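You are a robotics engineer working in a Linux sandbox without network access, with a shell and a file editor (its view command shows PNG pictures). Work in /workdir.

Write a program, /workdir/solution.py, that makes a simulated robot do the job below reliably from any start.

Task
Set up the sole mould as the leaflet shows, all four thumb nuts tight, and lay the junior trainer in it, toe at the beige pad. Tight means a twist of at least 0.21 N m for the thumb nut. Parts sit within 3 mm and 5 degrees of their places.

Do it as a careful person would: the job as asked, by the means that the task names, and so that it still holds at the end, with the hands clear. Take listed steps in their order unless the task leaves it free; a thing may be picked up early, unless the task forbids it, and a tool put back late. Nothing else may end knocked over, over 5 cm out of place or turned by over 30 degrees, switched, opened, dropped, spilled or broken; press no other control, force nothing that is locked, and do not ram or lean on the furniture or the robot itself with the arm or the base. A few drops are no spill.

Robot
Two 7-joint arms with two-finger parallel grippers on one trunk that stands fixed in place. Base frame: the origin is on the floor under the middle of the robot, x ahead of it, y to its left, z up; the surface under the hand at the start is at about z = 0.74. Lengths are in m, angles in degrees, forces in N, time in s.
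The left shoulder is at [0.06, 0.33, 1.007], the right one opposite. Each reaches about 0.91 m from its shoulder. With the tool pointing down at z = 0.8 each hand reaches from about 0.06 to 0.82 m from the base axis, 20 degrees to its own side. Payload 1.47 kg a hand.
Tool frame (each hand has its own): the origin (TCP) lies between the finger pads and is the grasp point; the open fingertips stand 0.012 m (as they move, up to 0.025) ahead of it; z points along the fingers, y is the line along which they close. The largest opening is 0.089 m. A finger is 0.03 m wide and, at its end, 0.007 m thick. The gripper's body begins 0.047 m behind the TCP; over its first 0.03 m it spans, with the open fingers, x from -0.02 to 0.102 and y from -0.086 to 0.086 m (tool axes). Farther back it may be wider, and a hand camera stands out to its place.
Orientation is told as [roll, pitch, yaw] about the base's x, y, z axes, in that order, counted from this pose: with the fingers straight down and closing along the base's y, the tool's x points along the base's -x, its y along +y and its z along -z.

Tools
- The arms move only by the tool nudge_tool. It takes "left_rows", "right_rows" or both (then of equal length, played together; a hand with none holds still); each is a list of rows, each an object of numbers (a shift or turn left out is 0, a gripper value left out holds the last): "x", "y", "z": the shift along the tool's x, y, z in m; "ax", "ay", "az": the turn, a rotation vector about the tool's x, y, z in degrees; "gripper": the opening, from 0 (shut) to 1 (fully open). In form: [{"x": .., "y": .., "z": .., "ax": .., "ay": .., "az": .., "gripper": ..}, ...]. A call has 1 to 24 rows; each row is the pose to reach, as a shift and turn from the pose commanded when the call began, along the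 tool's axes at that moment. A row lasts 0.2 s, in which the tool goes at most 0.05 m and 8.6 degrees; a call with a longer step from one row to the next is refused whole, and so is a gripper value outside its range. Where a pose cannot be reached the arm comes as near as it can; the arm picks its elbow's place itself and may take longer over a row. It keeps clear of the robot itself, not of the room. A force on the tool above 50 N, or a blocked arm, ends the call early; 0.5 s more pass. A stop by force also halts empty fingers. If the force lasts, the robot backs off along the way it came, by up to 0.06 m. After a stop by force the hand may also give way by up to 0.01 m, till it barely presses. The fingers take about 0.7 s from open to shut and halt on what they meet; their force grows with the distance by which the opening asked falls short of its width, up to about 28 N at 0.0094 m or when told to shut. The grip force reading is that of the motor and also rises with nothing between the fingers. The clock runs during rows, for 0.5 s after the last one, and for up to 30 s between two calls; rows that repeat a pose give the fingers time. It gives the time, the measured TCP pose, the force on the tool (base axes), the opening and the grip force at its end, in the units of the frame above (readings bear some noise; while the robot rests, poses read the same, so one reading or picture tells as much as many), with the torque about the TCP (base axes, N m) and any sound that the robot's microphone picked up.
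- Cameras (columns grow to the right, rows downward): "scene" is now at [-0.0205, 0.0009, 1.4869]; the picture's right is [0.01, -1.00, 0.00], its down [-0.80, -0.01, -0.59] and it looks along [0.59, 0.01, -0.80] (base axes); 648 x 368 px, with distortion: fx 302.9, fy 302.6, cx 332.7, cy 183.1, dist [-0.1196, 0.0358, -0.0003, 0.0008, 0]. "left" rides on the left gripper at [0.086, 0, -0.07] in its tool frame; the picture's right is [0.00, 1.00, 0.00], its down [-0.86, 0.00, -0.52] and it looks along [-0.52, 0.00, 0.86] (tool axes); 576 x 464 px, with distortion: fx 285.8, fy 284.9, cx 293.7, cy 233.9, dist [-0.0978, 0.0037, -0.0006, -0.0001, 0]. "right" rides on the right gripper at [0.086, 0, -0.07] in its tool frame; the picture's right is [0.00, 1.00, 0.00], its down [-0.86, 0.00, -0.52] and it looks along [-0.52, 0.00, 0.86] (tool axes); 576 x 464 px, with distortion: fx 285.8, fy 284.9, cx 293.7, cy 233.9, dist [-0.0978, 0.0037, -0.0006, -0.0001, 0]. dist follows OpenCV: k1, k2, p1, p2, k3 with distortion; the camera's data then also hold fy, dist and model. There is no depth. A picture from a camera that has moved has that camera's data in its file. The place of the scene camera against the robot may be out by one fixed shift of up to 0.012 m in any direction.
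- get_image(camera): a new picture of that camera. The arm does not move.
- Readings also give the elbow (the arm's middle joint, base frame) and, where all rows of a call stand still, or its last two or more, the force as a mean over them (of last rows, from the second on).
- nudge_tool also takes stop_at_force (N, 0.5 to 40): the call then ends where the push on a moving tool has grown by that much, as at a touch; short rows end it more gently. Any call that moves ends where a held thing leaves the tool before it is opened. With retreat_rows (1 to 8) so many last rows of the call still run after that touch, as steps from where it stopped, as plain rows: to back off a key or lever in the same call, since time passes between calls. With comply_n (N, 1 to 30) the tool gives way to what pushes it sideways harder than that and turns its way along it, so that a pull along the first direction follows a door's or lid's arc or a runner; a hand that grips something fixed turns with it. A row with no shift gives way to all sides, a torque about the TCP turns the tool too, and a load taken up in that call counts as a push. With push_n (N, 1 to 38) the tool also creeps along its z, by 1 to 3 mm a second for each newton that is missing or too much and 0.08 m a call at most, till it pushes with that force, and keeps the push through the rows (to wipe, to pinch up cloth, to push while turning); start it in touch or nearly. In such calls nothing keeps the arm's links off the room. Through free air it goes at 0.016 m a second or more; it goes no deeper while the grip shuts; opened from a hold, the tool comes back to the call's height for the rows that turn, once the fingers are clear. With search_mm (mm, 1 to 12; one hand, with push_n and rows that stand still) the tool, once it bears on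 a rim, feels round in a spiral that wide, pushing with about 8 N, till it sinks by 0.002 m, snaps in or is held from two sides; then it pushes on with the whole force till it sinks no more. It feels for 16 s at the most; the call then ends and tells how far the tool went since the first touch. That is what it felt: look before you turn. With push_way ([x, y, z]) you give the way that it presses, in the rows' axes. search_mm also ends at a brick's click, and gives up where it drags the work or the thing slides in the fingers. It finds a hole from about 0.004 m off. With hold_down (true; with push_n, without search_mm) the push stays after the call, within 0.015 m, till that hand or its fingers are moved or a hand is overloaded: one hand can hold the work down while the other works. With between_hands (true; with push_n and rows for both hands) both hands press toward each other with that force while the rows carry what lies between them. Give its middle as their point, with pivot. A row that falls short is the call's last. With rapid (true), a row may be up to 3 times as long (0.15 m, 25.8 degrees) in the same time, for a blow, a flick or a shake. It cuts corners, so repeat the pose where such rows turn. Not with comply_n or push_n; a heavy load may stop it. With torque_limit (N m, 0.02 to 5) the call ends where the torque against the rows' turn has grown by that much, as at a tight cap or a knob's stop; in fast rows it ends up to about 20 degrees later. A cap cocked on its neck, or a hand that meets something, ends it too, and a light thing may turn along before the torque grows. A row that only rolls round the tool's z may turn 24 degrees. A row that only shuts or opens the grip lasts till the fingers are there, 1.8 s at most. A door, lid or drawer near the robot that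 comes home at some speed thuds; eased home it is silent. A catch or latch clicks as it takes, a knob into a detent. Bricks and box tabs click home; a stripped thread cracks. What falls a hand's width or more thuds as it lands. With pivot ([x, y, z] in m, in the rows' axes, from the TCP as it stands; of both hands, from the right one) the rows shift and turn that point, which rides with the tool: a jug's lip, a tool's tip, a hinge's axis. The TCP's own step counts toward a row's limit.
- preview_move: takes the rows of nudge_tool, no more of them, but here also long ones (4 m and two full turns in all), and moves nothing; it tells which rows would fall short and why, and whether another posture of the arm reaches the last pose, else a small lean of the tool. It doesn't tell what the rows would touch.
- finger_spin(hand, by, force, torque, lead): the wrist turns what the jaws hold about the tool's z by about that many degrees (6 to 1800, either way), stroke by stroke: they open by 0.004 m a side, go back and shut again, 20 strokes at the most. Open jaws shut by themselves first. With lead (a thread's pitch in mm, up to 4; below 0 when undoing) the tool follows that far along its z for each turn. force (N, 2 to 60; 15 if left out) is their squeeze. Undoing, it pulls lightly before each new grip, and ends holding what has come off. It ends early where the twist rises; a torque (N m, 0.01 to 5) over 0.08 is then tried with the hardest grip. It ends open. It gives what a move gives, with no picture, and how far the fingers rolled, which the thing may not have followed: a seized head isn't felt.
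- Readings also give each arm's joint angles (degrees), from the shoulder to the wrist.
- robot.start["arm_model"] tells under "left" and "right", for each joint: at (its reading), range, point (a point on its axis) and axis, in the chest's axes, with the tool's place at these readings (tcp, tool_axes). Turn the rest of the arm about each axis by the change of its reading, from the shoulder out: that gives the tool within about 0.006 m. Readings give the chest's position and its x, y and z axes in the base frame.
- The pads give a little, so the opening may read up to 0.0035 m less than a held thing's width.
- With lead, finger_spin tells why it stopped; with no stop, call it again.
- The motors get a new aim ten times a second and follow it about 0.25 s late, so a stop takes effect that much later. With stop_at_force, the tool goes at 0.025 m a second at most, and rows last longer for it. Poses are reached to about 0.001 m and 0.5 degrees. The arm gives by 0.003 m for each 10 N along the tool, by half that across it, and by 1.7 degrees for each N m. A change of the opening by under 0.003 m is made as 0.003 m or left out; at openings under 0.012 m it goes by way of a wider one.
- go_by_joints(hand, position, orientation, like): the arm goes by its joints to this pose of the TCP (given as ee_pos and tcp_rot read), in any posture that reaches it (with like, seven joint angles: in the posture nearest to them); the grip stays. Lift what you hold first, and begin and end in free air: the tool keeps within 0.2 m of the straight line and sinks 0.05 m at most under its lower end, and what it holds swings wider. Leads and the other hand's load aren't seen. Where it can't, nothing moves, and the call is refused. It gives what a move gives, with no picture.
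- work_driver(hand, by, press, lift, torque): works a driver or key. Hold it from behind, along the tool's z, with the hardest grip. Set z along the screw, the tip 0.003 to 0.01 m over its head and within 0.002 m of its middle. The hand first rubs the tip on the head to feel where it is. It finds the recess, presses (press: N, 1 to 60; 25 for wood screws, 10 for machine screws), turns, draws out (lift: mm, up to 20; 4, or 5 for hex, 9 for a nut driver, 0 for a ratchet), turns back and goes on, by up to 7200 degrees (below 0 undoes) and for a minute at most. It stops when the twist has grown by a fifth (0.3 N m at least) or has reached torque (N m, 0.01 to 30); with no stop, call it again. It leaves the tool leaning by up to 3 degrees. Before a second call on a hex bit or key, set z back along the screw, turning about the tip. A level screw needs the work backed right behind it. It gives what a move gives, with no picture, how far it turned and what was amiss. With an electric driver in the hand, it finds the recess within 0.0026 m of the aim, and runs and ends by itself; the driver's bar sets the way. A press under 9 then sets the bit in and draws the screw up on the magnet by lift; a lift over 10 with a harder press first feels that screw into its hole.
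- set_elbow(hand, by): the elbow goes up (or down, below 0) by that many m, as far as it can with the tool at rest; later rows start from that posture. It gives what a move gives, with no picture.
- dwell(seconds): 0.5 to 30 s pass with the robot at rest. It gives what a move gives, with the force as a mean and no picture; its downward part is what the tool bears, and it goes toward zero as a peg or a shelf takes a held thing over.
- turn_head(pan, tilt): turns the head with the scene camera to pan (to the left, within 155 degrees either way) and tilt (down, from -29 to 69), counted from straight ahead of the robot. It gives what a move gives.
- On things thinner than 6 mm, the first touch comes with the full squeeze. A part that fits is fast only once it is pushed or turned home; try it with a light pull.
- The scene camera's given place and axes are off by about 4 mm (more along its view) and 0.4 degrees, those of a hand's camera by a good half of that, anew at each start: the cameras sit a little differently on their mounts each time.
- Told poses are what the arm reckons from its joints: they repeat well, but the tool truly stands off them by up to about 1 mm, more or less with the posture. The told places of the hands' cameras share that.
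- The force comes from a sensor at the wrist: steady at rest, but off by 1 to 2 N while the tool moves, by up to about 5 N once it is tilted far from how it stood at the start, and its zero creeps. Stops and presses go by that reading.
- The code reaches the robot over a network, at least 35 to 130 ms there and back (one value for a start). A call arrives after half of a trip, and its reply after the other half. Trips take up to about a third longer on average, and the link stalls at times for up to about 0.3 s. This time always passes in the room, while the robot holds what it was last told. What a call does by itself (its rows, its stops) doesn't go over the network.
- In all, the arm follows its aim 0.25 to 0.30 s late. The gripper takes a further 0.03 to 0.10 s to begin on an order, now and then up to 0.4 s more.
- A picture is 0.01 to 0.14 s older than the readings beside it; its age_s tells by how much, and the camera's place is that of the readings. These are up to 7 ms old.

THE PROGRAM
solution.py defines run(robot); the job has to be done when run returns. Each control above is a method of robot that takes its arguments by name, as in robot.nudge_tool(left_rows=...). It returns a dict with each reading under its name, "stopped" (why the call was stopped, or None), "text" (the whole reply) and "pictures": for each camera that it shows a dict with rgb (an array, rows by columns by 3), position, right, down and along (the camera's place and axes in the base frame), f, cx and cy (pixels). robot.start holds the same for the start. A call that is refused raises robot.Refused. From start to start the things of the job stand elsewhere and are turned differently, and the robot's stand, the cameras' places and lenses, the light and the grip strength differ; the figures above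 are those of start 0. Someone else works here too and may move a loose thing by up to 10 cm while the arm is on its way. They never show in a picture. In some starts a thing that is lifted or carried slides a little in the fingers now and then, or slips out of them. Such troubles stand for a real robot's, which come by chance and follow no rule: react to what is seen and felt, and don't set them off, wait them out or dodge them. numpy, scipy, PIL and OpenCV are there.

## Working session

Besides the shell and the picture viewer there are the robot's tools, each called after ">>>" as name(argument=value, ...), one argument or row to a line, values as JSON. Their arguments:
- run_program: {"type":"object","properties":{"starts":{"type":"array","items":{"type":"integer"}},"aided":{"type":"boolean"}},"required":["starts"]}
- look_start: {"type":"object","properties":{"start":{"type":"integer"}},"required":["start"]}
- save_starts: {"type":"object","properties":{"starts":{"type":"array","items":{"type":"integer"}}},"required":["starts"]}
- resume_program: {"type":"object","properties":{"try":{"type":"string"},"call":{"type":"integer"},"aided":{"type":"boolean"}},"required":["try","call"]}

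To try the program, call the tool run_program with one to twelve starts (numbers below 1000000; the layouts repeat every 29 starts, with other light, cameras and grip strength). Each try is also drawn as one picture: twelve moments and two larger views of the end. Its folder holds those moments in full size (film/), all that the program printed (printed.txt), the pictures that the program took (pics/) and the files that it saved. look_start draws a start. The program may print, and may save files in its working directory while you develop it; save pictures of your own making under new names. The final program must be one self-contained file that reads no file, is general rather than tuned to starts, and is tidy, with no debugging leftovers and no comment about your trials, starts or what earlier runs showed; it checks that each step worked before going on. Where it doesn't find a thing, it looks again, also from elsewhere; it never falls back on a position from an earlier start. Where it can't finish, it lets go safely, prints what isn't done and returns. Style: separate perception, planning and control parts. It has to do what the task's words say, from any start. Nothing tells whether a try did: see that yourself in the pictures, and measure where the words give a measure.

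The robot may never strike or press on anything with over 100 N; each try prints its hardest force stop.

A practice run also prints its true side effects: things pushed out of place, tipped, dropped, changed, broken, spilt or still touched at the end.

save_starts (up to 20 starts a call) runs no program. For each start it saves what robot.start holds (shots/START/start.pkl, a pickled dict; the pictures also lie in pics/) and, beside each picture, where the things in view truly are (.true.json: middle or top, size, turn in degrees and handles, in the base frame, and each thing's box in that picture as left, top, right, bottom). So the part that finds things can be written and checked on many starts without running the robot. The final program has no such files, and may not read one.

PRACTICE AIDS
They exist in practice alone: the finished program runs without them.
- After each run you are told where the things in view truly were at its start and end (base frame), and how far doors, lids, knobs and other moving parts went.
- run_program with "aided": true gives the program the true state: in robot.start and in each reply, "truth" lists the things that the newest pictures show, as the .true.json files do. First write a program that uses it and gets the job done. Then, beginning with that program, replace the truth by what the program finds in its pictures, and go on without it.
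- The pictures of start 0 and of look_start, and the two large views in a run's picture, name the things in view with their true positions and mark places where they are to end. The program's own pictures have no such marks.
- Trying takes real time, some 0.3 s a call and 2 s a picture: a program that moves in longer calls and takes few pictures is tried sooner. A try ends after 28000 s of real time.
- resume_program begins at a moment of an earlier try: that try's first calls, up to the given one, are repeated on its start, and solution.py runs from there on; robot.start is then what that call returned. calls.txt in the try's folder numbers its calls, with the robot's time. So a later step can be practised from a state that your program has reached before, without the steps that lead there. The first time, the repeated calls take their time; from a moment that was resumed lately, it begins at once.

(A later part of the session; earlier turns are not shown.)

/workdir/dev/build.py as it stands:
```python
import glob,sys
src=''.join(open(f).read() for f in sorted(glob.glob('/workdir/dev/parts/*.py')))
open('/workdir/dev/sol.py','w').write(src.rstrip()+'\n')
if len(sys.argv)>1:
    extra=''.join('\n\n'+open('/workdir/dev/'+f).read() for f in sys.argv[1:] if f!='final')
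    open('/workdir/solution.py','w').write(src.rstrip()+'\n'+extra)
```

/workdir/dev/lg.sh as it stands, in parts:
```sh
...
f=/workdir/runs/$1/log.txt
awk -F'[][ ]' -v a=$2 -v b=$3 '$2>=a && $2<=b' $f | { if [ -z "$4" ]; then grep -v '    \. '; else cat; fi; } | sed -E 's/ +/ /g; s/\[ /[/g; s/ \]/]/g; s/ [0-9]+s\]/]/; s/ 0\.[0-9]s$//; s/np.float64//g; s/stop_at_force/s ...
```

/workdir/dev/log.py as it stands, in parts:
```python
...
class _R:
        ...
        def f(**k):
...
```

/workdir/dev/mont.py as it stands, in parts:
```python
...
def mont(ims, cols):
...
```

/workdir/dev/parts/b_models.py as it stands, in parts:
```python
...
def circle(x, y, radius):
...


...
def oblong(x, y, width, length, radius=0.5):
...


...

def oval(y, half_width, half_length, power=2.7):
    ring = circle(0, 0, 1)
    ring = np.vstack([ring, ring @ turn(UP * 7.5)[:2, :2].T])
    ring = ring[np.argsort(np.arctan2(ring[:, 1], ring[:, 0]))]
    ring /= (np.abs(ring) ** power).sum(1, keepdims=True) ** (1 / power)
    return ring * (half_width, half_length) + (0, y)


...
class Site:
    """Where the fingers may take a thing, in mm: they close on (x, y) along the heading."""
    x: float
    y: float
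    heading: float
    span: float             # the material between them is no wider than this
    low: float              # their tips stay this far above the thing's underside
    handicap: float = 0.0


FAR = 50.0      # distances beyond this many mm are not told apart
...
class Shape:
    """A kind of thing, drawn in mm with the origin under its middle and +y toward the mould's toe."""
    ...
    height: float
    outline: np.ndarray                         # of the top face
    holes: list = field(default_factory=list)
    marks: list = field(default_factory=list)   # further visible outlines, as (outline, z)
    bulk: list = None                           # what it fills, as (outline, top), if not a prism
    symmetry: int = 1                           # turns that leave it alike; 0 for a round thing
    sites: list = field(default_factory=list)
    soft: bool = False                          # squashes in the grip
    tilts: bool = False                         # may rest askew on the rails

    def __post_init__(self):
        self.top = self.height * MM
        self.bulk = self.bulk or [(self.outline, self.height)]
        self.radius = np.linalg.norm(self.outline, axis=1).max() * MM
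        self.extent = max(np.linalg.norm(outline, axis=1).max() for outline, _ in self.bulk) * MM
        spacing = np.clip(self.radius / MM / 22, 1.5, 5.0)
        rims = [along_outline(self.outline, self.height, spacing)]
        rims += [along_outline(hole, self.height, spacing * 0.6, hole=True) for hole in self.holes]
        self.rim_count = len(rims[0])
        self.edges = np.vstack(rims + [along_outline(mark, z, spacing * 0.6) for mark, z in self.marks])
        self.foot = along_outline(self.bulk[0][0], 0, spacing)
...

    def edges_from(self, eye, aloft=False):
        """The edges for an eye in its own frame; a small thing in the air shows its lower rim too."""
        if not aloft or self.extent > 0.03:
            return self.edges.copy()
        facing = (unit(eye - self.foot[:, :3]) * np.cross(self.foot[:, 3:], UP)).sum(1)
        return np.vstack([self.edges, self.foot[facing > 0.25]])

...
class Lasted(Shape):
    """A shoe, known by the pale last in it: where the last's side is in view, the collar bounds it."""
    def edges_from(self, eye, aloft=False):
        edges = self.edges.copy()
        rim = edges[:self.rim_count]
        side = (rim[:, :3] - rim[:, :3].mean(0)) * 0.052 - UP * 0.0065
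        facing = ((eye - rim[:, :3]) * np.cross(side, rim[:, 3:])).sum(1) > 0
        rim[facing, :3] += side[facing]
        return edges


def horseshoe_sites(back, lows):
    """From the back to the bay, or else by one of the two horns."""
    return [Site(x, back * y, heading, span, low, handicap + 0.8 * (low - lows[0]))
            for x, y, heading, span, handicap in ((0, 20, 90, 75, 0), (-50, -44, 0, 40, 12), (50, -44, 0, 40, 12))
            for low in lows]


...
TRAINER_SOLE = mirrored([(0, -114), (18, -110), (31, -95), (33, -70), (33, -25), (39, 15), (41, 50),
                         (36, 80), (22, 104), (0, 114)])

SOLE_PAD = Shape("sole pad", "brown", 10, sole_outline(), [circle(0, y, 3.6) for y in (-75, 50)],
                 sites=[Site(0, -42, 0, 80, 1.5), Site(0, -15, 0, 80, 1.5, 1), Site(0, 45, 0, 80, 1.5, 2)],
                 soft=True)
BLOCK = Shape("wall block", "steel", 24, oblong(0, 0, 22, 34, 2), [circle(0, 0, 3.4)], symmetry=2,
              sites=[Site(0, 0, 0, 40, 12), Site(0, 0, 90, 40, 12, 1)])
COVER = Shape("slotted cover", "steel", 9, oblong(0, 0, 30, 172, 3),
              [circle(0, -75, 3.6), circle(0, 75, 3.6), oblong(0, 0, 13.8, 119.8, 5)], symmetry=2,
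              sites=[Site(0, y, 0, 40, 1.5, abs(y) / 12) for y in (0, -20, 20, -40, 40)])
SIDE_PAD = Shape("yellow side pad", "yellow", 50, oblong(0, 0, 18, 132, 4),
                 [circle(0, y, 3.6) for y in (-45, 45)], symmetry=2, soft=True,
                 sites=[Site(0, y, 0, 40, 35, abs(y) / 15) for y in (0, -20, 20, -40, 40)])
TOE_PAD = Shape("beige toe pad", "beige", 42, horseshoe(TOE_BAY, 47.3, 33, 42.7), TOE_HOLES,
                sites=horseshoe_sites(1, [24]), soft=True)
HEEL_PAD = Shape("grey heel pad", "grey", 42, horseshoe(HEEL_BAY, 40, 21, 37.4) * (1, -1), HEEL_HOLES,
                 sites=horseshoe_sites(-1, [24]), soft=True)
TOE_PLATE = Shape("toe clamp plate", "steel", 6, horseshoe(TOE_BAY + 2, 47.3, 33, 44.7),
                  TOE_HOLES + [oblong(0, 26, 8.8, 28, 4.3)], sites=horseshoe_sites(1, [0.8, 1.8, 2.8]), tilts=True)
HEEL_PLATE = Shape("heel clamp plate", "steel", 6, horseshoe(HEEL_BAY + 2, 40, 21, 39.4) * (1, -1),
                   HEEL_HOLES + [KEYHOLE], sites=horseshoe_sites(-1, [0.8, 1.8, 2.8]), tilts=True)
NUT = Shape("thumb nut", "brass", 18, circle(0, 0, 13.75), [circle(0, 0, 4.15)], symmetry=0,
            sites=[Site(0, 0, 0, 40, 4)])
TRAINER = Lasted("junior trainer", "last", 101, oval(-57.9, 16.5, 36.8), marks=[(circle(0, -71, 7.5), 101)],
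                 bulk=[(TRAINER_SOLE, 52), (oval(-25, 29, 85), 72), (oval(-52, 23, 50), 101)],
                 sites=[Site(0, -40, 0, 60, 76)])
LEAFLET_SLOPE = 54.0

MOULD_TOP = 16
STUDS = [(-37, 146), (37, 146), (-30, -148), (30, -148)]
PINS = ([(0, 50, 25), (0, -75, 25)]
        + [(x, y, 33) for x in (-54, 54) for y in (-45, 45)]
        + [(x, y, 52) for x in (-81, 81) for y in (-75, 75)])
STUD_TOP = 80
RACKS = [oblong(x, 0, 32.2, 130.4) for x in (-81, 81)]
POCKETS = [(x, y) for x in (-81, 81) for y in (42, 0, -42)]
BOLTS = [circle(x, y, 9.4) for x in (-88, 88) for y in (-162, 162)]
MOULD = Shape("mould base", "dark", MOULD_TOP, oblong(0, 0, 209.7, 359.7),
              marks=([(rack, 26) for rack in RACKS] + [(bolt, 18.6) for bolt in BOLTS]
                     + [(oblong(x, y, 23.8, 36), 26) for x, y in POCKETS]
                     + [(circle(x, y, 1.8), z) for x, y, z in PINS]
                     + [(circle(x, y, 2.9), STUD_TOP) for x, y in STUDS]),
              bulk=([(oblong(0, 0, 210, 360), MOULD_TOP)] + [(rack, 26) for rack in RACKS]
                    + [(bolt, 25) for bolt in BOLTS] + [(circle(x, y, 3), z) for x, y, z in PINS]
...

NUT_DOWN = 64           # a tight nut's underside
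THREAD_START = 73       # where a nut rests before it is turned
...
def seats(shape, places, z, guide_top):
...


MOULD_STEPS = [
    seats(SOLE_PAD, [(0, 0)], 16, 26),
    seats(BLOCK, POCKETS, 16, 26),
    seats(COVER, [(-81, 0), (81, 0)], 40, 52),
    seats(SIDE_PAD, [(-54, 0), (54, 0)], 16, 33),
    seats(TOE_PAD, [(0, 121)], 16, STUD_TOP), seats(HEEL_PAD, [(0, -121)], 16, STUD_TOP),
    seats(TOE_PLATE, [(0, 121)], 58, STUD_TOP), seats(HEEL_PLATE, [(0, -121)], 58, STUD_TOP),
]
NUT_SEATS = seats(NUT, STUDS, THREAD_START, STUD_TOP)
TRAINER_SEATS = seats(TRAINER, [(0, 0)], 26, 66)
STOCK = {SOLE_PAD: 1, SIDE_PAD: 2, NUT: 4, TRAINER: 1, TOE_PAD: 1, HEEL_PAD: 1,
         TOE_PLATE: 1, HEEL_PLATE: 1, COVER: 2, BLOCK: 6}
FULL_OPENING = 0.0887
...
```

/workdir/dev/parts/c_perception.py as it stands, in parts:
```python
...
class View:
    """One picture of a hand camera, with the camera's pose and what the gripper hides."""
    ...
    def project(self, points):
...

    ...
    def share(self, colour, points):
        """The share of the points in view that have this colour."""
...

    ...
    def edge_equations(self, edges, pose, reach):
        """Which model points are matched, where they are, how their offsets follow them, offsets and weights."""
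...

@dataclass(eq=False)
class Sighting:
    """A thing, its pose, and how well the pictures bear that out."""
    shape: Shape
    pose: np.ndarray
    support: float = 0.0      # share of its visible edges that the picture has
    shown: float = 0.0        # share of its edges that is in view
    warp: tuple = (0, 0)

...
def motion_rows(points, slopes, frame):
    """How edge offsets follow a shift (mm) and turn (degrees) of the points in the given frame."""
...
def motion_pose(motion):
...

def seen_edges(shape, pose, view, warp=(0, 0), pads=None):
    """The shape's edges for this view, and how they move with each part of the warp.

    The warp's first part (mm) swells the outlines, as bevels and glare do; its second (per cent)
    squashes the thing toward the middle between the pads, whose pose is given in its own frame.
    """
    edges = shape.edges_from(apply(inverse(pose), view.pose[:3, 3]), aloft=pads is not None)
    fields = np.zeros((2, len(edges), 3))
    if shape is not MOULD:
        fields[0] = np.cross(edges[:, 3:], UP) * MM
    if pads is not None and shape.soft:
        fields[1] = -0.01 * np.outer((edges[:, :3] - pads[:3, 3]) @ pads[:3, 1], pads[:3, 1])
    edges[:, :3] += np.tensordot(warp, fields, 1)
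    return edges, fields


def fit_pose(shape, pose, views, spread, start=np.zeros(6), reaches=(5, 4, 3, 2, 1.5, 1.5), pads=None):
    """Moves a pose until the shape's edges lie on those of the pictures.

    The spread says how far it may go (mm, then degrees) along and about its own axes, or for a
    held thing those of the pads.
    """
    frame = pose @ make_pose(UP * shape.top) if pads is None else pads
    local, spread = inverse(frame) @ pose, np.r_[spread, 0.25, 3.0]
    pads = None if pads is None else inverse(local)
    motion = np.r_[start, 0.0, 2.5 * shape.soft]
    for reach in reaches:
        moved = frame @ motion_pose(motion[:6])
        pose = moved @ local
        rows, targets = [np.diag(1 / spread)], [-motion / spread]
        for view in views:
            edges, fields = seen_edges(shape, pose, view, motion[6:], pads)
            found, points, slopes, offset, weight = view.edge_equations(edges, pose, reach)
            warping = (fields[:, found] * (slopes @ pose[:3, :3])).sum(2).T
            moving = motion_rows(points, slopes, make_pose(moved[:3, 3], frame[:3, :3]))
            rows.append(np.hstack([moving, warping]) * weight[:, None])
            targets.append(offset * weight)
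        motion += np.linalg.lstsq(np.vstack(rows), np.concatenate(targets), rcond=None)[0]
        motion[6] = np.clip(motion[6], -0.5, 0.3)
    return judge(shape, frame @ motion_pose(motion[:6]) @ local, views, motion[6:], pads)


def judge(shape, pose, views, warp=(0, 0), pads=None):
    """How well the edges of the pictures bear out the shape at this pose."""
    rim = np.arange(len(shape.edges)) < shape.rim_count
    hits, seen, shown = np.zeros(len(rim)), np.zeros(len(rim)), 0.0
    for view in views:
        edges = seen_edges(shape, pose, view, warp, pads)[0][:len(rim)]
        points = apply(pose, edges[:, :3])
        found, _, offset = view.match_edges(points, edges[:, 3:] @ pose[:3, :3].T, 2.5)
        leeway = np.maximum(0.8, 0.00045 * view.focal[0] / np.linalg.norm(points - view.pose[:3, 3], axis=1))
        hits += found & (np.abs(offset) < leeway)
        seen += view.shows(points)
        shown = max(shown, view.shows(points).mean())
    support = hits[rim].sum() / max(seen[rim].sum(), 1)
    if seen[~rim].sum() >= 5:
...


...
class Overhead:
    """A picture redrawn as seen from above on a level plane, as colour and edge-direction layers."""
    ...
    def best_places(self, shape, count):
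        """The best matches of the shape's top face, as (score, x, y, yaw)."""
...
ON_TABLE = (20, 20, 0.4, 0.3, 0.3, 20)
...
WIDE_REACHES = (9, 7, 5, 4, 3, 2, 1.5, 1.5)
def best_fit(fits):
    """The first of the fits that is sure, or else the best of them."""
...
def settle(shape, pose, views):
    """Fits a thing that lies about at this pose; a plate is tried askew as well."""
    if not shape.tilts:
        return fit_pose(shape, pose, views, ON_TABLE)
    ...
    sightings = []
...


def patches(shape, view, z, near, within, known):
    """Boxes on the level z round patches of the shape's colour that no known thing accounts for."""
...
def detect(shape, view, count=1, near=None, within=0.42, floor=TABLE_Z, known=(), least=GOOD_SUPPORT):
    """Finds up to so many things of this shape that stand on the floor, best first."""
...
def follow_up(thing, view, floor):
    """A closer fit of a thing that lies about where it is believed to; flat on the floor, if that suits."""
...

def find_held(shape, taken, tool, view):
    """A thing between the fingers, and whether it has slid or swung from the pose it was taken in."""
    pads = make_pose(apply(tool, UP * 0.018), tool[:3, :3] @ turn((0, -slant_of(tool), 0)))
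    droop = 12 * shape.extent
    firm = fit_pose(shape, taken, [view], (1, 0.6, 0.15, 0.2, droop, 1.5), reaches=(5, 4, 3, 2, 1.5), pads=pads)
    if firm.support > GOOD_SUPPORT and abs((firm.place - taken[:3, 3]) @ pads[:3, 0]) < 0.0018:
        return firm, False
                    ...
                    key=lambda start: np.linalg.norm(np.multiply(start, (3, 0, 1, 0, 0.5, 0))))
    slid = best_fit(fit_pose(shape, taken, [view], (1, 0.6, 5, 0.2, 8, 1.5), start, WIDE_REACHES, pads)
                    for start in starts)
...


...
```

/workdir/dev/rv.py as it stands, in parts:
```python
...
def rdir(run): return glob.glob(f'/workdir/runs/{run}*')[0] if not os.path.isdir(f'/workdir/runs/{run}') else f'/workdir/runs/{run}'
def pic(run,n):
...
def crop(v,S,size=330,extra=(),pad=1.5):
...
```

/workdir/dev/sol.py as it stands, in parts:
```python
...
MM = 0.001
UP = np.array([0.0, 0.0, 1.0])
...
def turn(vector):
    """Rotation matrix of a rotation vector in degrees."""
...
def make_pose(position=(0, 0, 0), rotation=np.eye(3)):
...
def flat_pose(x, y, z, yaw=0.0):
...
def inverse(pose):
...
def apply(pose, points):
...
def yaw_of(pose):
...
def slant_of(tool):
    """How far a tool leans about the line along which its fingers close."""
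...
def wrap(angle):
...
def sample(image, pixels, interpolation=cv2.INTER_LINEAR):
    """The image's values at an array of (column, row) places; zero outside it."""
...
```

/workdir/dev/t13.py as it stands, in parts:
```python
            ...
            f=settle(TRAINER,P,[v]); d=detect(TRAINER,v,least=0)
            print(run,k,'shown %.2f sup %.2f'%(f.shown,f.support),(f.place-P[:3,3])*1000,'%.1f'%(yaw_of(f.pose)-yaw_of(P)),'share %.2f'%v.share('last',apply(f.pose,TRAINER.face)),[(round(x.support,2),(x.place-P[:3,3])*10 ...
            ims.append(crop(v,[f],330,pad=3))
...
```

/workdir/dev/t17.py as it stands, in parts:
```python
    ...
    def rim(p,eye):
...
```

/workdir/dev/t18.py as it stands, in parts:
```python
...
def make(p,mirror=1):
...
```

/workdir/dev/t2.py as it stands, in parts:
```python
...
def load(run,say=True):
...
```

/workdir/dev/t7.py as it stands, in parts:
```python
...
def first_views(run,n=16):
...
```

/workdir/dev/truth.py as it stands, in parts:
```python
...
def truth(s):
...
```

```bash
cd /workdir/dev; cp -r parts ../tmp/parts_c4; python3 - <<'E'
import re
def sub(f,a,b,n=1):
    p='/workdir/dev/parts/'+f; s=open(p).read(); assert s.count(a)>=1,(f,a); assert n==0 or s.count(a)==n,(f,a,s.count(a)); open(p,'w').write(s.replace(a,b))
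B='b_models.py'
sub(B,'''    low: float              # their tips stay this far above the thing's underside
    handicap: float = 0.0
''','''    low: float              # their tips stay this far above the thing's underside
    handicap: float = 0.0
    least_lean: float = 0.0     # a lean smaller than this gives no sound hold
''')
sub(B,'''    tilts: bool = False                         # may rest askew on the rails
''','''    tilts: bool = False                         # may rest askew on the rails
    give: float = 0.0                           # the fingertips may bear this much on what is under it
    leeway: float = 0.45                        # how far its edges may be from the drawing
    trial_turns: tuple = (0,)                   # fine marks need a fit from several turns
''')
sub(B,'''        side = (rim[:, :3] - rim[:, :3].mean(0)) * 0.052 - UP * 0.0065
''','''        side = (0.6 * np.cross(rim[:, 3:], UP) - 7 * UP) * MM
''')
sub(B,'''def horseshoe_sites(back, lows):
    """From the back to the bay, or else by one of the two horns."""
    return [Site(x, back * y, heading, span, low, handicap + 0.8 * (low - lows[0]))
            for x, y, heading, span, handicap in ((0, 20, 90, 75, 0), (-50, -44, 0, 40, 12), (50, -44, 0, 40, 12))
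            for low in lows]
''','''def horseshoe_sites(back, low, least_lean=0):
    """From the back to the bay, or as a last resort by one of the two horns."""
    return [Site(x, back * y, heading, span, low, handicap, least_lean)
            for x, y, heading, span, handicap in ((0, 20, 90, 75, 0), (-50, -44, 0, 40, 30), (50, -44, 0, 40, 30))]
''')
sub(B,'''                         (36, 80), (22, 104), (0, 114)])
''','''                         (36, 80), (22, 104), (0, 114)])
EYELETS = [(-15.6, 21.7), (-17.5, 23), (-19.9, 23.9), (-22.2, 25), (-24.2, 25.5)]
TRAINER_MARKS = ([(circle(1, -71.8, 7.4), 101)]
                 + [(oblong(x, 12.3 * k - 8.7, 3.8, 10.2), 82 - 6 * k) for k, pair in enumerate(EYELETS) for x in pair]
                 + [(np.array([(x - 2.1, 46), (x + 2.1, 46), (tip, 68)]), 54) for x, tip in ((-19.9, -21.5), (20.6, 20))])
''')
sub(B,'horseshoe_sites(1, [24])','horseshoe_sites(1, 24)'); sub(B,'horseshoe_sites(-1, [24])','horseshoe_sites(-1, 24)')
sub(B,'sites=horseshoe_sites(1, [0.8, 1.8, 2.8]), tilts=True)','sites=horseshoe_sites(1, -0.8, 20), tilts=True, give=1.8)')
sub(B,'sites=horseshoe_sites(-1, [0.8, 1.8, 2.8]), tilts=True)','sites=horseshoe_sites(-1, -0.8, 20), tilts=True, give=1.8)')
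sub(B,'''TRAINER = Lasted("junior trainer", "last", 101, oval(-57.9, 16.5, 36.8), marks=[(circle(0, -71, 7.5), 101)],
                 bulk=[(TRAINER_SOLE, 52), (oval(-25, 29, 85), 72), (oval(-52, 23, 50), 101)],
                 sites=[Site(0, -40, 0, 60, 76)])''','''TRAINER = Lasted("junior trainer", "last", 100.3, oval(-57.8, 17.3, 37.4) + (0.6, 0), marks=TRAINER_MARKS,
                 bulk=[(TRAINER_SOLE, 52), (oval(-25, 29, 85), 72), (oval(-52, 23, 50), 101)],
                 sites=[Site(0, -40, 0, 60, 76)], leeway=0.8, trial_turns=(0, 2, -2, 4, -4))''')
sub(B,'power=2.7','power=2.85')
sub(B,'MOULD_TOP = 16\n','MOULD_FLOOR = 18\nRACK_TOP = 28\n')
sub(B,'''PINS = ([(0, 50, 25), (0, -75, 25)]
        + [(x, y, 33) for x in (-54, 54) for y in (-45, 45)]
        + [(x, y, 52) for x in (-81, 81) for y in (-75, 75)])
STUD_TOP = 80''','''PINS = ([(0, 50, 25.5), (0, -75, 25.5)]
        + [(x, y, 33.5) for x in (-54, 54) for y in (-45, 45)]
        + [(x, y, 52.5) for x in (-81, 81) for y in (-75, 75)])
STUD_TOP = 80.5''')
sub(B,'''MOULD = Shape("mould base", "dark", MOULD_TOP, oblong(0, 0, 209.7, 359.7),
              marks=([(rack, 26) for rack in RACKS] + [(bolt, 18.6) for bolt in BOLTS]
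                     + [(oblong(x, y, 23.8, 36), 26) for x, y in POCKETS]''','''MOULD = Shape("mould base", "dark", 16.5, oblong(0, 0, 209.7, 359.7),
              marks=([(rack, 26.5) for rack in RACKS] + [(bolt, 19.1) for bolt in BOLTS]
                     + [(oblong(x, y, 23.8, 36), 26.5) for x, y in POCKETS]''')
sub(B,'bulk=([(oblong(0, 0, 210, 360), MOULD_TOP)] + [(rack, 26) for rack in RACKS]','bulk=([(oblong(0, 0, 210, 360), MOULD_FLOOR)] + [(rack, RACK_TOP) for rack in RACKS]')
sub(B,'NUT_DOWN = 64 ','NUT_DOWN = 65 ')
s=open('parts/'+B).read(); a=s.index('MOULD_STEPS = ['); b=s.index('STOCK = {')
s=s[:a]+'''MOULD_STEPS = [
    seats(SOLE_PAD, [(0, 0)], MOULD_FLOOR, 26),
    seats(BLOCK, POCKETS, MOULD_FLOOR, RACK_TOP),
    seats(COVER, [(-81, 0), (81, 0)], 42, 53),
    seats(SIDE_PAD, [(-54, 0), (54, 0)], MOULD_FLOOR, 34),
    seats(TOE_PAD, [(0, 121)], MOULD_FLOOR, STUD_TOP), seats(HEEL_PAD, [(0, -121)], MOULD_FLOOR, STUD_TOP),
    seats(TOE_PLATE, [(0, 121)], 60, STUD_TOP), seats(HEEL_PLATE, [(0, -121)], 59.5, STUD_TOP),
]
NUT_SEATS = seats(NUT, STUDS, THREAD_START, STUD_TOP)
TRAINER_SEATS = seats(TRAINER, [(0, 0)], 28, 68)
'''+s[b:]
open('parts/'+B,'w').write(s)
C='c_perception.py'
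s=open('parts/'+C).read(); a=s.index('def fit_pose('); b=s.index('def judge(')
s=s[:a]+'''def fit_edges(shape, pose, views, spread, start, reaches, hold):
    frame = pose @ make_pose(UP * shape.top) if hold is None else hold.pads
    local, spread = inverse(frame) @ pose, np.r_[spread, 0.25, 2.0]
    pads = None if hold is None else inverse(local)
    likely = np.r_[np.zeros(7), hold.squash if hold else 0.0]
    motion = likely + np.r_[start, 0, 0]
    for reach in reaches:
        moved = frame @ motion_pose(motion[:6])
        pose = moved @ local
        rows, targets = [np.diag(1 / spread)], [(likely - motion) / spread]
        for view in views:
            edges, fields = seen_edges(shape, pose, view, motion[6:], pads)
            found, points, slopes, offset, weight = view.edge_equations(edges, pose, reach)
            warping = (fields[:, found] * (slopes @ pose[:3, :3])).sum(2).T
            moving = motion_rows(points, slopes, make_pose(moved[:3, 3], frame[:3, :3]))
            rows.append(np.hstack([moving, warping]) * weight[:, None])
            targets.append(offset * weight)
        motion += np.linalg.lstsq(np.vstack(rows), np.concatenate(targets), rcond=None)[0]
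        motion[6] = np.clip(motion[6], -0.5, 0.3)
    return judge(shape, frame @ motion_pose(motion[:6]) @ local, views, motion[6:], pads)


def fit_pose(shape, pose, views, spread, start=np.zeros(6), reaches=(5, 4, 3, 2, 1.5, 1.5), hold=None):
    """Moves a pose until the shape's edges lie on those of the pictures.

    The spread says how far it may go (mm, then degrees) along and about its own axes, or for a
    held thing those of the pads.
    """
    return best_fit(fit_edges(shape, shape.turned(pose, yaw), views, spread, start, reaches, hold)
                    for yaw in shape.trial_turns)


'''+s[b:]
s=s.replace('''def seen_edges(''','''@dataclass
class Hold:
    """The pose of the pads on a held thing, and by how many per cent they squash it."""
    pads: np.ndarray
    squash: float


def seen_edges(''')
s=s.replace('np.maximum(0.8, 0.00045 * view.focal[0] / np.linalg.norm(points - view.pose[:3, 3], axis=1))','np.maximum(0.8, shape.leeway * MM * view.focal[0] / np.linalg.norm(points - view.pose[:3, 3], axis=1))')
s=s.replace('''def find_held(shape, taken, tool, view):''','''def find_held(shape, taken, tool, view, squash):''')
s=s.replace('''    pads = make_pose(apply(tool, UP * 0.018), tool[:3, :3] @ turn((0, -slant_of(tool), 0)))
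    droop = 12 * shape.extent
    firm = fit_pose(shape, taken, [view], (1, 0.6, 0.15, 0.2, droop, 1.5), reaches=(5, 4, 3, 2, 1.5), pads=pads)
''','''    pads = make_pose(apply(tool, UP * 0.018), tool[:3, :3] @ turn((0, -slant_of(tool), 0)))
    hold, droop = Hold(pads, squash), 12 * shape.extent
    firm = fit_pose(shape, taken, [view], (1, 0.6, 0.15, 0.2, droop, 1.5), reaches=(5, 4, 3, 2, 1.5), hold=hold)
''').replace('start, WIDE_REACHES, pads)','start, WIDE_REACHES, hold)')
open('parts/'+C,'w').write(s)
sub(B,'''    def edges_from(self, eye, aloft=False):
        """The edges for''','''    def turned(self, pose, yaw):
        """The pose, turned about the middle of the top face."""
        middle = make_pose(self.face.mean(0))
        return pose @ middle @ flat_pose(0, 0, 0, yaw) @ inverse(middle)

    def edges_from(self, eye, aloft=False):
        """The edges for''')
E
python3 build.py; cat > t19.py <<'E'
from t17 import *; from t7 import first_views; import time
S=TRAINER
for n,v,P in V:
    fs=[follow_up(Sighting(S,S.turned(P,a)),v,P[2,3]) for a in (-4.5,-1,3)]
    d=detect(S,v,least=.3)
    print(n,*['| %.2f %s %.1f'%(f.support,(inverse(P)@f.pose)[:3,3]*1000,yaw_of(inverse(P)@f.pose)) for f in fs+d])
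for run in sorted(glob.glob('/workdir/runs/010*')):
    run=os.path.basename(run)
    st=list(pickle.load(open(rdir(run)+'/states.pkl','rb')).values())[0]
    tr=pickle.load(open(rdir(run)+'/truth.pkl','rb'))['junior trainer'][0]; P=flat_pose(*tr[1][:2],.74,tr[2])
    W=first_views(run)
    for k,v in enumerate(W):
        h='left' if k<8 else 'right'; v=View(dict(rgb=v.image,**{a:b for a,b in pic(run,[int(l.split()[0]) for l in open(rdir(run)+'/calls.txt') if 'get_image' in l][k]).items() if a!='rgb'}),FULL_OPENING,*st['arms'][h]) if 0 else v
        v.pose=v.told@st['arms'][h][0]
        if k%8<3 and judge(S,P,[v]).shown>.3:
            t=time.time(); d=detect(S,v,least=.3)
            print(run,k,'%.2f %.2f'%(judge(S,P,[v]).shown,judge(S,P,[v]).support),*['| %.2f %s %.1f'%(f.support,(inverse(P)@f.pose)[:3,3]*1000,yaw_of(inverse(P)@f.pose)) for f in d],'%.1fs'%(time.time()-t))
E
python3 t19.py
```

```text
676 | 0.86 [0.08 0.09 0.14] 0.2 | 0.86 [0.06 0.09 0.14] 0.2 | 0.86 [0.06 0.09 0.14] 0.2 | 0.85 [-0.03  0.35 -0.24] 0.2
678 | 0.82 [ 0.13 -0.07  0.13] 0.2 | 0.87 [ 0.02 -0.03  0.16] 0.3 | 0.87 [ 0.02 -0.03  0.16] 0.3 | 0.80 [ 0.15 -0.2  -0.1 ] 0.2
680 | 0.93 [-0.29  0.05  0.25] 0.1 | 0.92 [-0.16 -0.01  0.15] -0.0 | 0.96 [-0.46  0.1   0.33] 0.2 | 0.93 [-0.04 -0.11 -0.08] -0.0
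682 | 0.88 [ 0.17 -0.1   0.02] 0.5 | 0.90 [0.17 0.   0.16] 0.6 | 0.90 [0.17 0.   0.16] 0.6 | 0.89 [ 0.15 -0.26 -0.23] 0.6
684 | 0.86 [ 0.26 -0.46 -0.14] -0.1 | 0.86 [ 0.34 -0.46 -0.13] -0.2 | 0.86 [ 0.34 -0.46 -0.13] -0.2 | 0.84 [ 0.49 -0.51 -0.4 ] -0.2
721 | 0.90 [-0.15 -0.16  0.21] -0.6 | 0.91 [-0.3  -0.13  0.14] -0.4 | 0.91 [-0.3  -0.13  0.14] -0.4 | 0.92 [-0.14  0.11  0.8 ] -0.5
723 | 0.91 [-0.06 -0.41 -0.17] -0.5 | 0.89 [-0.13 -0.41 -0.18] -0.5 | 0.89 [-0.13 -0.41 -0.18] -0.5 | 0.73 [-0.95 -0.1   0.68] 0.2
010_start0 8 1.00 0.33 | 0.91 [-1.79  0.6   0.03] 0.4 0.2s
010_start0 9 0.81 0.33 | 0.40 [ -14.7  -109.77   -0.  ] 171.1 0.5s
010_start1 8 1.00 0.88 | 0.90 [ 0.07  0.44 -0.03] 0.2 0.3s
010_start1 9 0.55 0.78 0.2s
010_start13 8 1.00 0.87 | 0.86 [ 0.02 -0.37  0.04] 0.2 0.3s
010_start13 9 0.62 0.33 0.0s
010_start2 8 1.00 0.86 | 0.87 [-0.12 -0.21  0.05] -0.1 0.3s
010_start2 9 1.00 0.70 | 0.84 [-0.49  1.03  0.13] 0.4 0.3s
010_start5 8 0.95 0.38 | 0.40 [  -9.03 -111.09    0.02] 172.2 0.3s
010_start9 8 1.00 0.71 | 0.86 [-0.41 -0.26 -0.08] -0.4 0.3s
010_start9 9 0.66 0.80 | 0.92 [ 0.19 -0.47 -0.04] -0.3 0.2s
```

```bash
cd /workdir/dev; cat > ed.py <<'E'
def sub(f,a,b,n=1):
    import glob
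    p=glob.glob('/workdir/dev/parts/'+f+'_*')[0] if len(f)==1 else '/workdir/dev/'+f; s=open(p).read(); assert s.count(a)>=1,(f,a); assert n==0 or s.count(a)==n,(f,a,s.count(a)); open(p,'w').write(s.replace(a,b))
def between(f,a,b,new):
    import glob
    p=glob.glob('/workdir/dev/parts/'+f+'_*')[0] if len(f)==1 else '/workdir/dev/'+f; s=open(p).read(); assert s.count(a)==1,(a,s.count(a)); i=s.index(a); j=s.index(b,i+1) if b else len(s); open(p,'w').write(s[:i]+new+s[j:])
E
python3 - <<'E'
from ed import *
sub('c','''    """Fits a thing that lies about at this pose; a plate is tried askew as well."""
''','''    """Fits a thing that lies about at this pose; a shoe is tried both ways round, a plate askew as well."""
    if isinstance(shape, Lasted):
        return best_fit(fit_pose(shape, shape.turned(pose, way + yaw), views, ON_TABLE)
                        for yaw in (0, 8, -8) for way in (0, 180))
''')
E
python3 build.py; python3 t19.py | tail -11; cat t5.py
```

```text
010_start0 8 1.00 0.33 | 0.91 [-1.79  0.6   0.03] 0.4 0.4s
010_start0 9 0.81 0.33 | 0.60 [-9.6   0.28 -0.01] 1.8 0.9s
010_start1 8 1.00 0.88 | 0.90 [ 0.07  0.44 -0.03] 0.2 0.4s
010_start1 9 0.55 0.78 0.2s
010_start13 8 1.00 0.87 | 0.86 [ 0.02 -0.37  0.04] 0.2 0.6s
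010_start13 9 0.62 0.33 0.0s
010_start2 8 1.00 0.86 | 0.87 [-0.12 -0.21  0.05] -0.1 0.6s
010_start2 9 1.00 0.70 | 0.84 [-0.49  1.03  0.13] 0.4 0.6s
010_start5 8 0.95 0.38 0.6s
010_start9 8 1.00 0.71 | 0.86 [-0.41 -0.26 -0.08] -0.4 0.6s
010_start9 9 0.66 0.80 | 0.92 [ 0.19 -0.47 -0.04] -0.3 0.4s
from t2 import *
def rescene(sc):
    m={s.name:s for s in list(STOCK)+[MOULD]}
    for t in sc.things:
        t.shape=m.get(t.shape.name,t.shape)
    return sc
def simulate(sc,say=True):
    out=[]
    for seats_ in MOULD_STEPS+[NUT_SEATS,TRAINER_SEATS]:
        open_=list(seats_)
        n=0
        while open_:
            t=time.time()
            p=plan_transfer(sc,open_,{'left':0,'right':0},set())
            if p is None or n>8:
                print('   NO PLAN',seats_[0].shape.name,[ (x.place*1000,round(yaw_of(x.pose)),round(tilt_of(x.pose))) for x in sc.loose if x.shape is seats_[0].shape]); 
                for x in [x for x in sc.loose if x.shape is seats_[0].shape]:
                    sc.loose.remove(x); s=open_.pop(); x.pose=sc.moulds['left']@s.pose; sc.fitted[s]=x
                break
            n+=1
            relay=p.seat not in open_
            k=grips(p.thing.shape).index(p.grip); site=k//(2*len(LEANS))
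            if say or relay or p.cost>4: print('  %-16s %-5s site %d lean %3d cost %.1f open +%.0f pick %s roll %.0f->%.0f %s %.1fs'%(p.thing.shape.name,p.hand,site,p.grip.lean,p.cost,(p.opening-p.grip.width)*1000,(p.thing.place[:2]*1000).round(),posture(p.hand,p.pick)[2],posture(p.hand,p.goal@p.grip.pose)[2],'RELAY %s'%(p.goal[:2,3]*1000).round() if relay else '',time.time()-t))
            p.thing.pose=p.goal
            if not relay:
                sc.loose.remove(p.thing); sc.fitted[p.seat]=p.thing; open_.remove(p.seat)
        if seats_ is NUT_SEATS:
            for s in NUT_SEATS:
                t=time.time(); st=plan_strokes(sc,s)
                print('  strokes',st and (st.hand,st.grip.lean,st.heading,st.length),'%.1fs'%(time.time()-t))
if __name__=='__main__':
  for s in sys.argv[1:]:
    sc=rescene(pickle.load(open(f'/workdir/tmp/scene{s}.pkl','rb'))); print('start',s)
    simulate(sc)
```

```bash
cd /workdir/dev; cat > t20.py <<'E'
from t17 import *; from t7 import first_views; import time
S=TRAINER; ims=[]
for run,k in (('010_start0',8),('010_start0',9),('010_start5',8),('010_start13',9)):
    st=list(pickle.load(open(rdir(run)+'/states.pkl','rb')).values())[0]
    tr=pickle.load(open(rdir(run)+'/truth.pkl','rb'))['junior trainer']; print(run,tr[0],[t for t in tr if t[1]!=tr[0][1]][:1],st['arms']['right'][0][:3,3]*1000); tr=tr[0]; P=flat_pose(*tr[1][:2],.74,tr[2])
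    v=first_views(run)[k]; v.pose=v.told@st['arms']['right'][0]
    f=settle(S,P,[v]); print(f.support,(inverse(P)@f.pose)[:3,3]*1000,yaw_of(inverse(P)@f.pose))
    ims.append(crop(v,[Sighting(S,P)],420,pad=1.5))
cv2.imwrite('/workdir/tmp/a.png',mont(ims,4))
E
python3 t20.py
```

```text
010_start0 (5, [0.575, -0.391, 0.791], -59.0, 0) [] [-1.69 -0.51 -2.68]
0.904970360237118 [-1.72  0.61  0.04] 0.27510832070540336
010_start0 (5, [0.575, -0.391, 0.791], -59.0, 0) [] [-1.69 -0.51 -2.68]
0.6623529411764706 [ 1.46 -0.5  -0.04] -0.601719572520585
010_start5 (6, [0.598, -0.555, 0.791], -45.0, 0) [] [ 0.4  -1.08  4.29]
0.9398692810457516 [-1.69  0.63  0.05] 0.02938353464943335
010_start13 (6, [0.577, -0.422, 0.791], 27.0, 0) [] [-1.76 -0.07  0.63]
0.3338842975206612 [0.05 0.15 0.01] 0.3345605451067333
```

View /workdir/tmp/a.png

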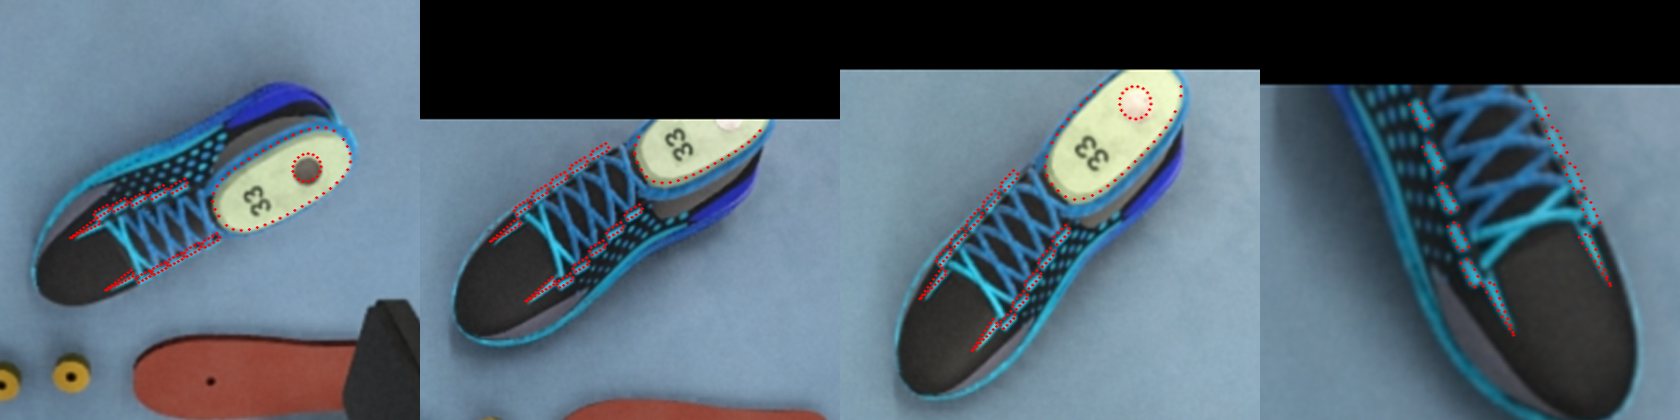

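```bash
cd /workdir/dev; cat > t20.py <<'E'
from t17 import *; from t7 import first_views; import time; from t18 import make
S=TRAINER; ims=[]
M=make((.6,7,100.3,17.3,37.4),-1); M.leeway=.8; M.trial_turns=(0,1,-1,2,-2)
for run,k in (('010_start0',8),('010_start5',8),('010_start1',8),('010_start13',8),('010_start2',8),('010_start9',8)):
    st=list(pickle.load(open(rdir(run)+'/states.pkl','rb')).values())[0]
    tr=pickle.load(open(rdir(run)+'/truth.pkl','rb'))['junior trainer'][0]; P=flat_pose(*tr[1][:2],.74,tr[2])
    v=first_views(run)[k]; v.pose=v.told@st['arms']['right'][0]
    print(run,tr[2],*['| %.2f %s %.1f'%(f.support,(inverse(P)@f.pose)[:3,3]*1000,yaw_of(inverse(P)@f.pose)) for f in (settle(S,P,[v]),fit_pose(M,P,[v],ON_TABLE))],'share %.2f'%v.share('last',apply(P,S.face)),np.median(sample(v.tone,v.project(apply(P,S.face))),axis=0))
    z=.74+S.top
    for lo,hi in patches(S,v,z,v.pose[:2,3],.42,()):
        print('   ',[(round(float(s),2),(inverse(P)@flat_pose(x,y,.74,a))[:2,3]*1000,round(wrap(a-tr[2]))) for s,x,y,a in Overhead(v,'last',z,lo,hi,np.clip(S.radius/32,.0012,.004)).best_places(S,2)])
E
python3 t20.py
```

```text
010_start0 -59.0 | 0.90 [-1.72  0.61  0.04] 0.3 | 0.81 [-1.24  0.52 -0.01] 1.1 share 0.93 [0.49 0.1  0.34]
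    [(1.47, array([-1.63, -0.66]), 0), (1.39, array([   0.34, -112.91]), -180)]
010_start5 -45.0 | 0.94 [-1.69  0.63  0.05] 0.0 | 0.81 [-0.49  0.4  -0.03] 0.1 share 0.83 [0.48 0.08 0.37]
    [(1.19, array([   1.45, -111.45]), -178), (1.14, array([ -11.17, -111.45]), 170)]
010_start1 -77.0 | 0.91 [ 0.07  0.39 -0.02] 0.2 | 0.78 [ 0.67  0.51 -0.04] 0.8 share 0.91 [0.5  0.1  0.35]
    [(1.48, array([2.13, 1.59]), -1), (1.4, array([  -0.11, -113.92]), 179)]
010_start13 27.0 | 0.86 [ 0.01 -0.36  0.04] 0.2 | 0.77 [ 0.77 -0.13  0.06] 0.7 share 0.89 [0.51 0.1  0.36]
    [(1.53, array([-0.75,  0.1 ]), 0), (1.4, array([   1.04, -114.34]), -180)]
010_start2 103.0 | 0.86 [-0.18 -0.22  0.04] -0.1 | 0.83 [ 1.37 -0.3   0.04] -0.2 share 0.92 [0.51 0.1  0.3 ]
    [(1.49, array([-4.27,  1.2 ]), 3), (1.41, array([   2.86, -113.42]), -177)]
010_start9 178.0 | 0.85 [-0.67 -0.45 -0.1 ] 0.1 | 0.74 [ 1.12 -0.41 -0.1 ] -0.4 share 0.91 [0.5  0.09 0.34]
    [(1.53, array([ 1.09, -0.13]), -2), (1.43, array([   2.07, -113.22]), -178)]
```

```bash
cd /workdir/dev; python3 - <<'E'
from ed import *
sub('c','''shape.turned(pose, way + yaw), views, ON_TABLE)''','''shape.turned(pose, way + yaw), views, ON_TABLE, reaches=WIDE_REACHES)''')
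E
python3 build.py; python3 t19.py | cut -c1-170; ls ../tmp/*.pkl; cat t2.py | head -30
```

```text
676 | 0.86 [0.08 0.09 0.14] 0.2 | 0.86 [0.06 0.09 0.14] 0.2 | 0.86 [0.06 0.09 0.14] 0.2 | 0.86 [ 0.01  0.35 -0.25] 0.2
678 | 0.82 [ 0.13 -0.07  0.13] 0.2 | 0.87 [ 0.02 -0.03  0.16] 0.3 | 0.87 [ 0.02 -0.03  0.16] 0.3 | 0.81 [ 0.14 -0.15 -0.09] 0.2
680 | 0.93 [-0.29  0.05  0.25] 0.1 | 0.92 [-0.16 -0.01  0.15] -0.0 | 0.96 [-0.46  0.1   0.33] 0.2 | 0.93 [-0.18 -0.02 -0.05] 0.1
682 | 0.88 [ 0.17 -0.1   0.02] 0.5 | 0.90 [0.17 0.   0.16] 0.6 | 0.90 [0.17 0.   0.16] 0.6 | 0.90 [ 0.17 -0.36 -0.35] 0.4
684 | 0.86 [ 0.26 -0.46 -0.14] -0.1 | 0.86 [ 0.34 -0.46 -0.13] -0.2 | 0.86 [ 0.34 -0.46 -0.13] -0.2 | 0.86 [ 0.21 -0.62 -0.41] 0.1
721 | 0.90 [-0.15 -0.16  0.21] -0.6 | 0.91 [-0.3  -0.13  0.14] -0.4 | 0.91 [-0.3  -0.13  0.14] -0.4 | 0.93 [-0.12  0.09  0.78] -0.5
723 | 0.91 [-0.06 -0.41 -0.17] -0.5 | 0.89 [-0.13 -0.41 -0.18] -0.5 | 0.89 [-0.13 -0.41 -0.18] -0.5 | 0.86 [-0.2  -0.02  0.61] -0.5
010_start0 8 1.00 0.33 | 0.90 [-1.81  0.65  0.04] 0.4 0.3s
010_start0 9 0.81 0.33 | 0.60 [-9.76  2.48  0.05] 1.6 1.0s
010_start1 8 1.00 0.88 | 0.91 [ 0.07  0.39 -0.02] 0.2 0.3s
010_start1 9 0.55 0.78 0.2s
010_start13 8 1.00 0.87 | 0.85 [ 0.01 -0.41  0.03] 0.2 0.8s
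010_start13 9 0.62 0.33 0.0s
010_start2 8 1.00 0.86 | 0.87 [-0.22 -0.22  0.04] -0.0 0.8s
010_start2 9 1.00 0.70 | 0.85 [-0.39  1.09  0.09] 0.5 0.8s
010_start5 8 0.95 0.38 | 0.95 [-1.66  0.59  0.06] -0.1 0.6s
010_start9 8 1.00 0.71 | 0.87 [-0.36 -0.26 -0.08] -0.5 0.9s
010_start9 9 0.66 0.80 | 0.92 [ 0.19 -0.46 -0.04] -0.4 0.8s
../tmp/base_cal.pkl
../tmp/moulds.pkl
../tmp/scene1.pkl
../tmp/scene13.pkl
../tmp/scene20.pkl
../tmp/scene9.pkl
../tmp/shoe.pkl
from t_det import *; from mont import mont
np.set_printoptions(precision=2,suppress=True,linewidth=160)
def load(run,say=True):
    L=pickle.load(open(f'/workdir/runs/{run}/views.pkl','rb'))
    V=[(n,h,View(p,r[h+'_gripper_width'])) for n,h,p,r,t in L]
    m=max((x for n,h,v in V[2:3] for x in detect(MOULD,v,least=.4)),key=lambda s:s.support*s.shown).pose
    for hand in HANDS:
        t=time.time()
        mount,M=calibrate([v for n,h,v in V if h==hand and n!='park' and judge(MOULD,m,[v]).shown>0.6],m)
        if say: print(hand,mount[:3,3]*1000,turn_vector(mount),M.place*1000,round(yaw_of(M.pose),2),round(M.support,3),'%.1fs'%(time.time()-t))
        for n,h,v in V:
            if h==hand: v.pose=v.told@mount
    return V,M
def tr(S,s):
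    T=[t for t in truth(s) if NAMES.get(t['name']) is S.shape]
    if not T: return ''
    c=apply(S.pose,UP*S.shape.top/2); t=min(T,key=lambda t:np.linalg.norm(c-t['centre']))
    p=360/max(1,S.shape.symmetry)
    return '%s %.1f tilt %.1f/%s'%((c-t['centre'])*1000,(yaw_of(S.pose)-t['yaw']+p/2)%p-p/2,tilt_of(S.pose),t['tilt'])
if __name__=='__main__':
  for run in sys.argv[1:]: load(run)
```

```bash
cd /workdir/runs; for d in 009_* 010_*; do grep -B3 -A1 "has been moved" $d/log.txt | grep -E "take_in|check " | head -4 | sed -E 's/ +/ /g; s/np.float64//g' | cut -c1-170 | sed "s/^/$d /"; done; for d in 010_start0; do grep -E "PLAN wall|take_in|none" $d/log.txt | head -12| sed -E 's/ +/ /g; s/np.float64//g' | cut -c1-170; done
```

```text
009_start1 [329 395s] check wall block d [10.26 -1.26 17.22] [-2.71 -5.19 0.38] sup 0.77 vs truth [12.16 0.07 21.69] 1.5 tilt 0 0.1s
009_start13 [730 708s] check wall block d [-0.71 -0.05 -3.36] [ 0.06 -4.56 -0.47] sup 0.99 vs truth [-0.34 -0.57 -0.98] 0.3 tilt 0 0.0s
009_start13 [732 710s] check wall block d [-3.4 -1.2 -7.19] [-2.4 -4.83 1.19] sup 0.93 vs truth [-4.92 -1.28 -8.55] 2.2 tilt 0 0.0s
009_start5 [80 154s] take_in [] missing {'junior trainer': 1, 'wall block': 1} 0.4s
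009_start5 [80 154s] check wall block d [0. 0. 0.] [0. 0. 0.] sup 0.66 vs truth [1.53 0.46 3.21] -0.2 tilt 0 LOST ['wall block'] 0.4s
009_start5 [1353 2038s] check wall block d [5.32 0.82 6.45] [ 2.01 -4.7 -0.14] sup 0.78 vs truth [4.04 0.95 8.46] 0.2 tilt 0 0.0s
010_start0 [155 254s] take_in [('wall block', '[932.82 290.18 740.05] yaw 153.1 tilt 0.0', (1.0))] missing {} 0.2s
010_start0 [155 254s] check wall block d [0. 0. 0.] [0. 0. 0.] sup 0.00 vs truth [-46.69 31.43 1.5 ] 4.3 tilt 0 LOST ['wall block'] 0.3s
010_start0 [174 285s] take_in [('slotted cover', '[751.01 -56.34 739.93] yaw 0.7 tilt 0.0', (1.0))] missing {} 0.2s
010_start0 [174 285s] check slotted cover d [0. 0. 0.] [0. 0. 0.] sup 0.22 vs truth [7.11 3.61 0.46] -5.8 tilt 0 LOST ['slotted cover'] 0.2s
010_start2 [161 254s] take_in [] missing {'slotted cover': 1} 0.0s
010_start2 [161 254s] check slotted cover d [0. 0. 0.] [0. 0. 0.] sup 0.03 vs truth [-0.49 64.93 1.13] -4.9 tilt 0 LOST ['slotted cover'] 0.0s
010_start2 [676 1029s] take_in 0 missing {'junior trainer': 1} 0.2s
010_start2 [676 1029s] check junior trainer d [0. 0. 0.] [0. 0. 0.] sup 0.45 vs truth [ 1.12 -2.07 -0.48] 2.3 tilt 0 LOST ['junior trainer'] 0.3s
010_start9 [133 215s] take_in [('wall block', '[741.38 355.66 739.79] yaw 65.2 tilt 0.1', (1.0))] missing {} 0.1s
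010_start9 [133 215s] check wall block d [0. 0. 0.] [0. 0. 0.] sup 0.00 vs truth [12.27 86.73 -0.31] -0.9 tilt 0 LOST ['wall block'] 0.2s
010_start9 [723 1237s] take_in 0 missing {'junior trainer': 1} 0.2s
010_start9 [723 1237s] check junior trainer d [0. 0. 0.] [0. 0. 0.] sup 0.64 vs truth [-2.8 1.06 -1. ] -2.4 tilt 0 LOST ['junior trainer'] 0.2s
[38 78s] take_in 20 missing {} 9.5s
[55 121s] PLAN wall block left site 0 lean 0 cost 0.3 open +15 [500.46 533.59 739.98] yaw 80.3 tilt 0.0 -> [553.86 141.65 757.55] yaw -89.9 tilt 0.1 0.1s
[73 144s] PLAN wall block left site 0 lean 0 cost 0.4 open +15 [349.66 390.57 739.99] yaw 11.2 tilt 0.0 -> [554.11 -20.35 757.5 ] yaw 90.1 tilt 0.1 0.1s
[89 168s] PLAN wall block left site 0 lean 8 cost 1.3 open +15 [766.48 291.05 739.98] yaw 33.9 tilt 0.0 -> [595.86 141.71 757.5 ] yaw 90.1 tilt 0.1 0.6s
[107 192s] PLAN wall block left site 0 lean 16 cost 1.5 open +15 [832.02 400.5 741.49] yaw 103.3 tilt 0.0 -> [596.11 -20.29 757.46] yaw 90.1 tilt 0.1 0.3s
[131 220s] PLAN wall block left site 0 lean -8 cost 1.5 open +15 [766.14 233.16 741.49] yaw 3.1 tilt 0.0 -> [512.11 -20.42 757.55] yaw 90.1 tilt 0.1 0.2s
[151 247s] PLAN wall block left site 1 lean 32 cost 6.1 open +15 [887.57 322.74 741.47] yaw 157.2 tilt 0.0 -> [500. 216. 740.] yaw 90.0 tilt 0.0 RELAY 0.9s
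[155 254s] take_in [('wall block', '[932.82 290.18 740.05] yaw 153.1 tilt 0.0', (1.0))] missing {} 0.2s
[155 254s] PLAN none wall block
[174 285s] take_in [('slotted cover', '[751.01 -56.34 739.93] yaw 0.7 tilt 0.0', (1.0))] missing {} 0.2s
[277 446s] take_in [] missing {} 0.0s
[295 477s] take_in [('toe clamp plate', '[638.95 575.82 740.46] yaw -26.8 tilt 0.1', (1.0))] missing {} 0.3s
```

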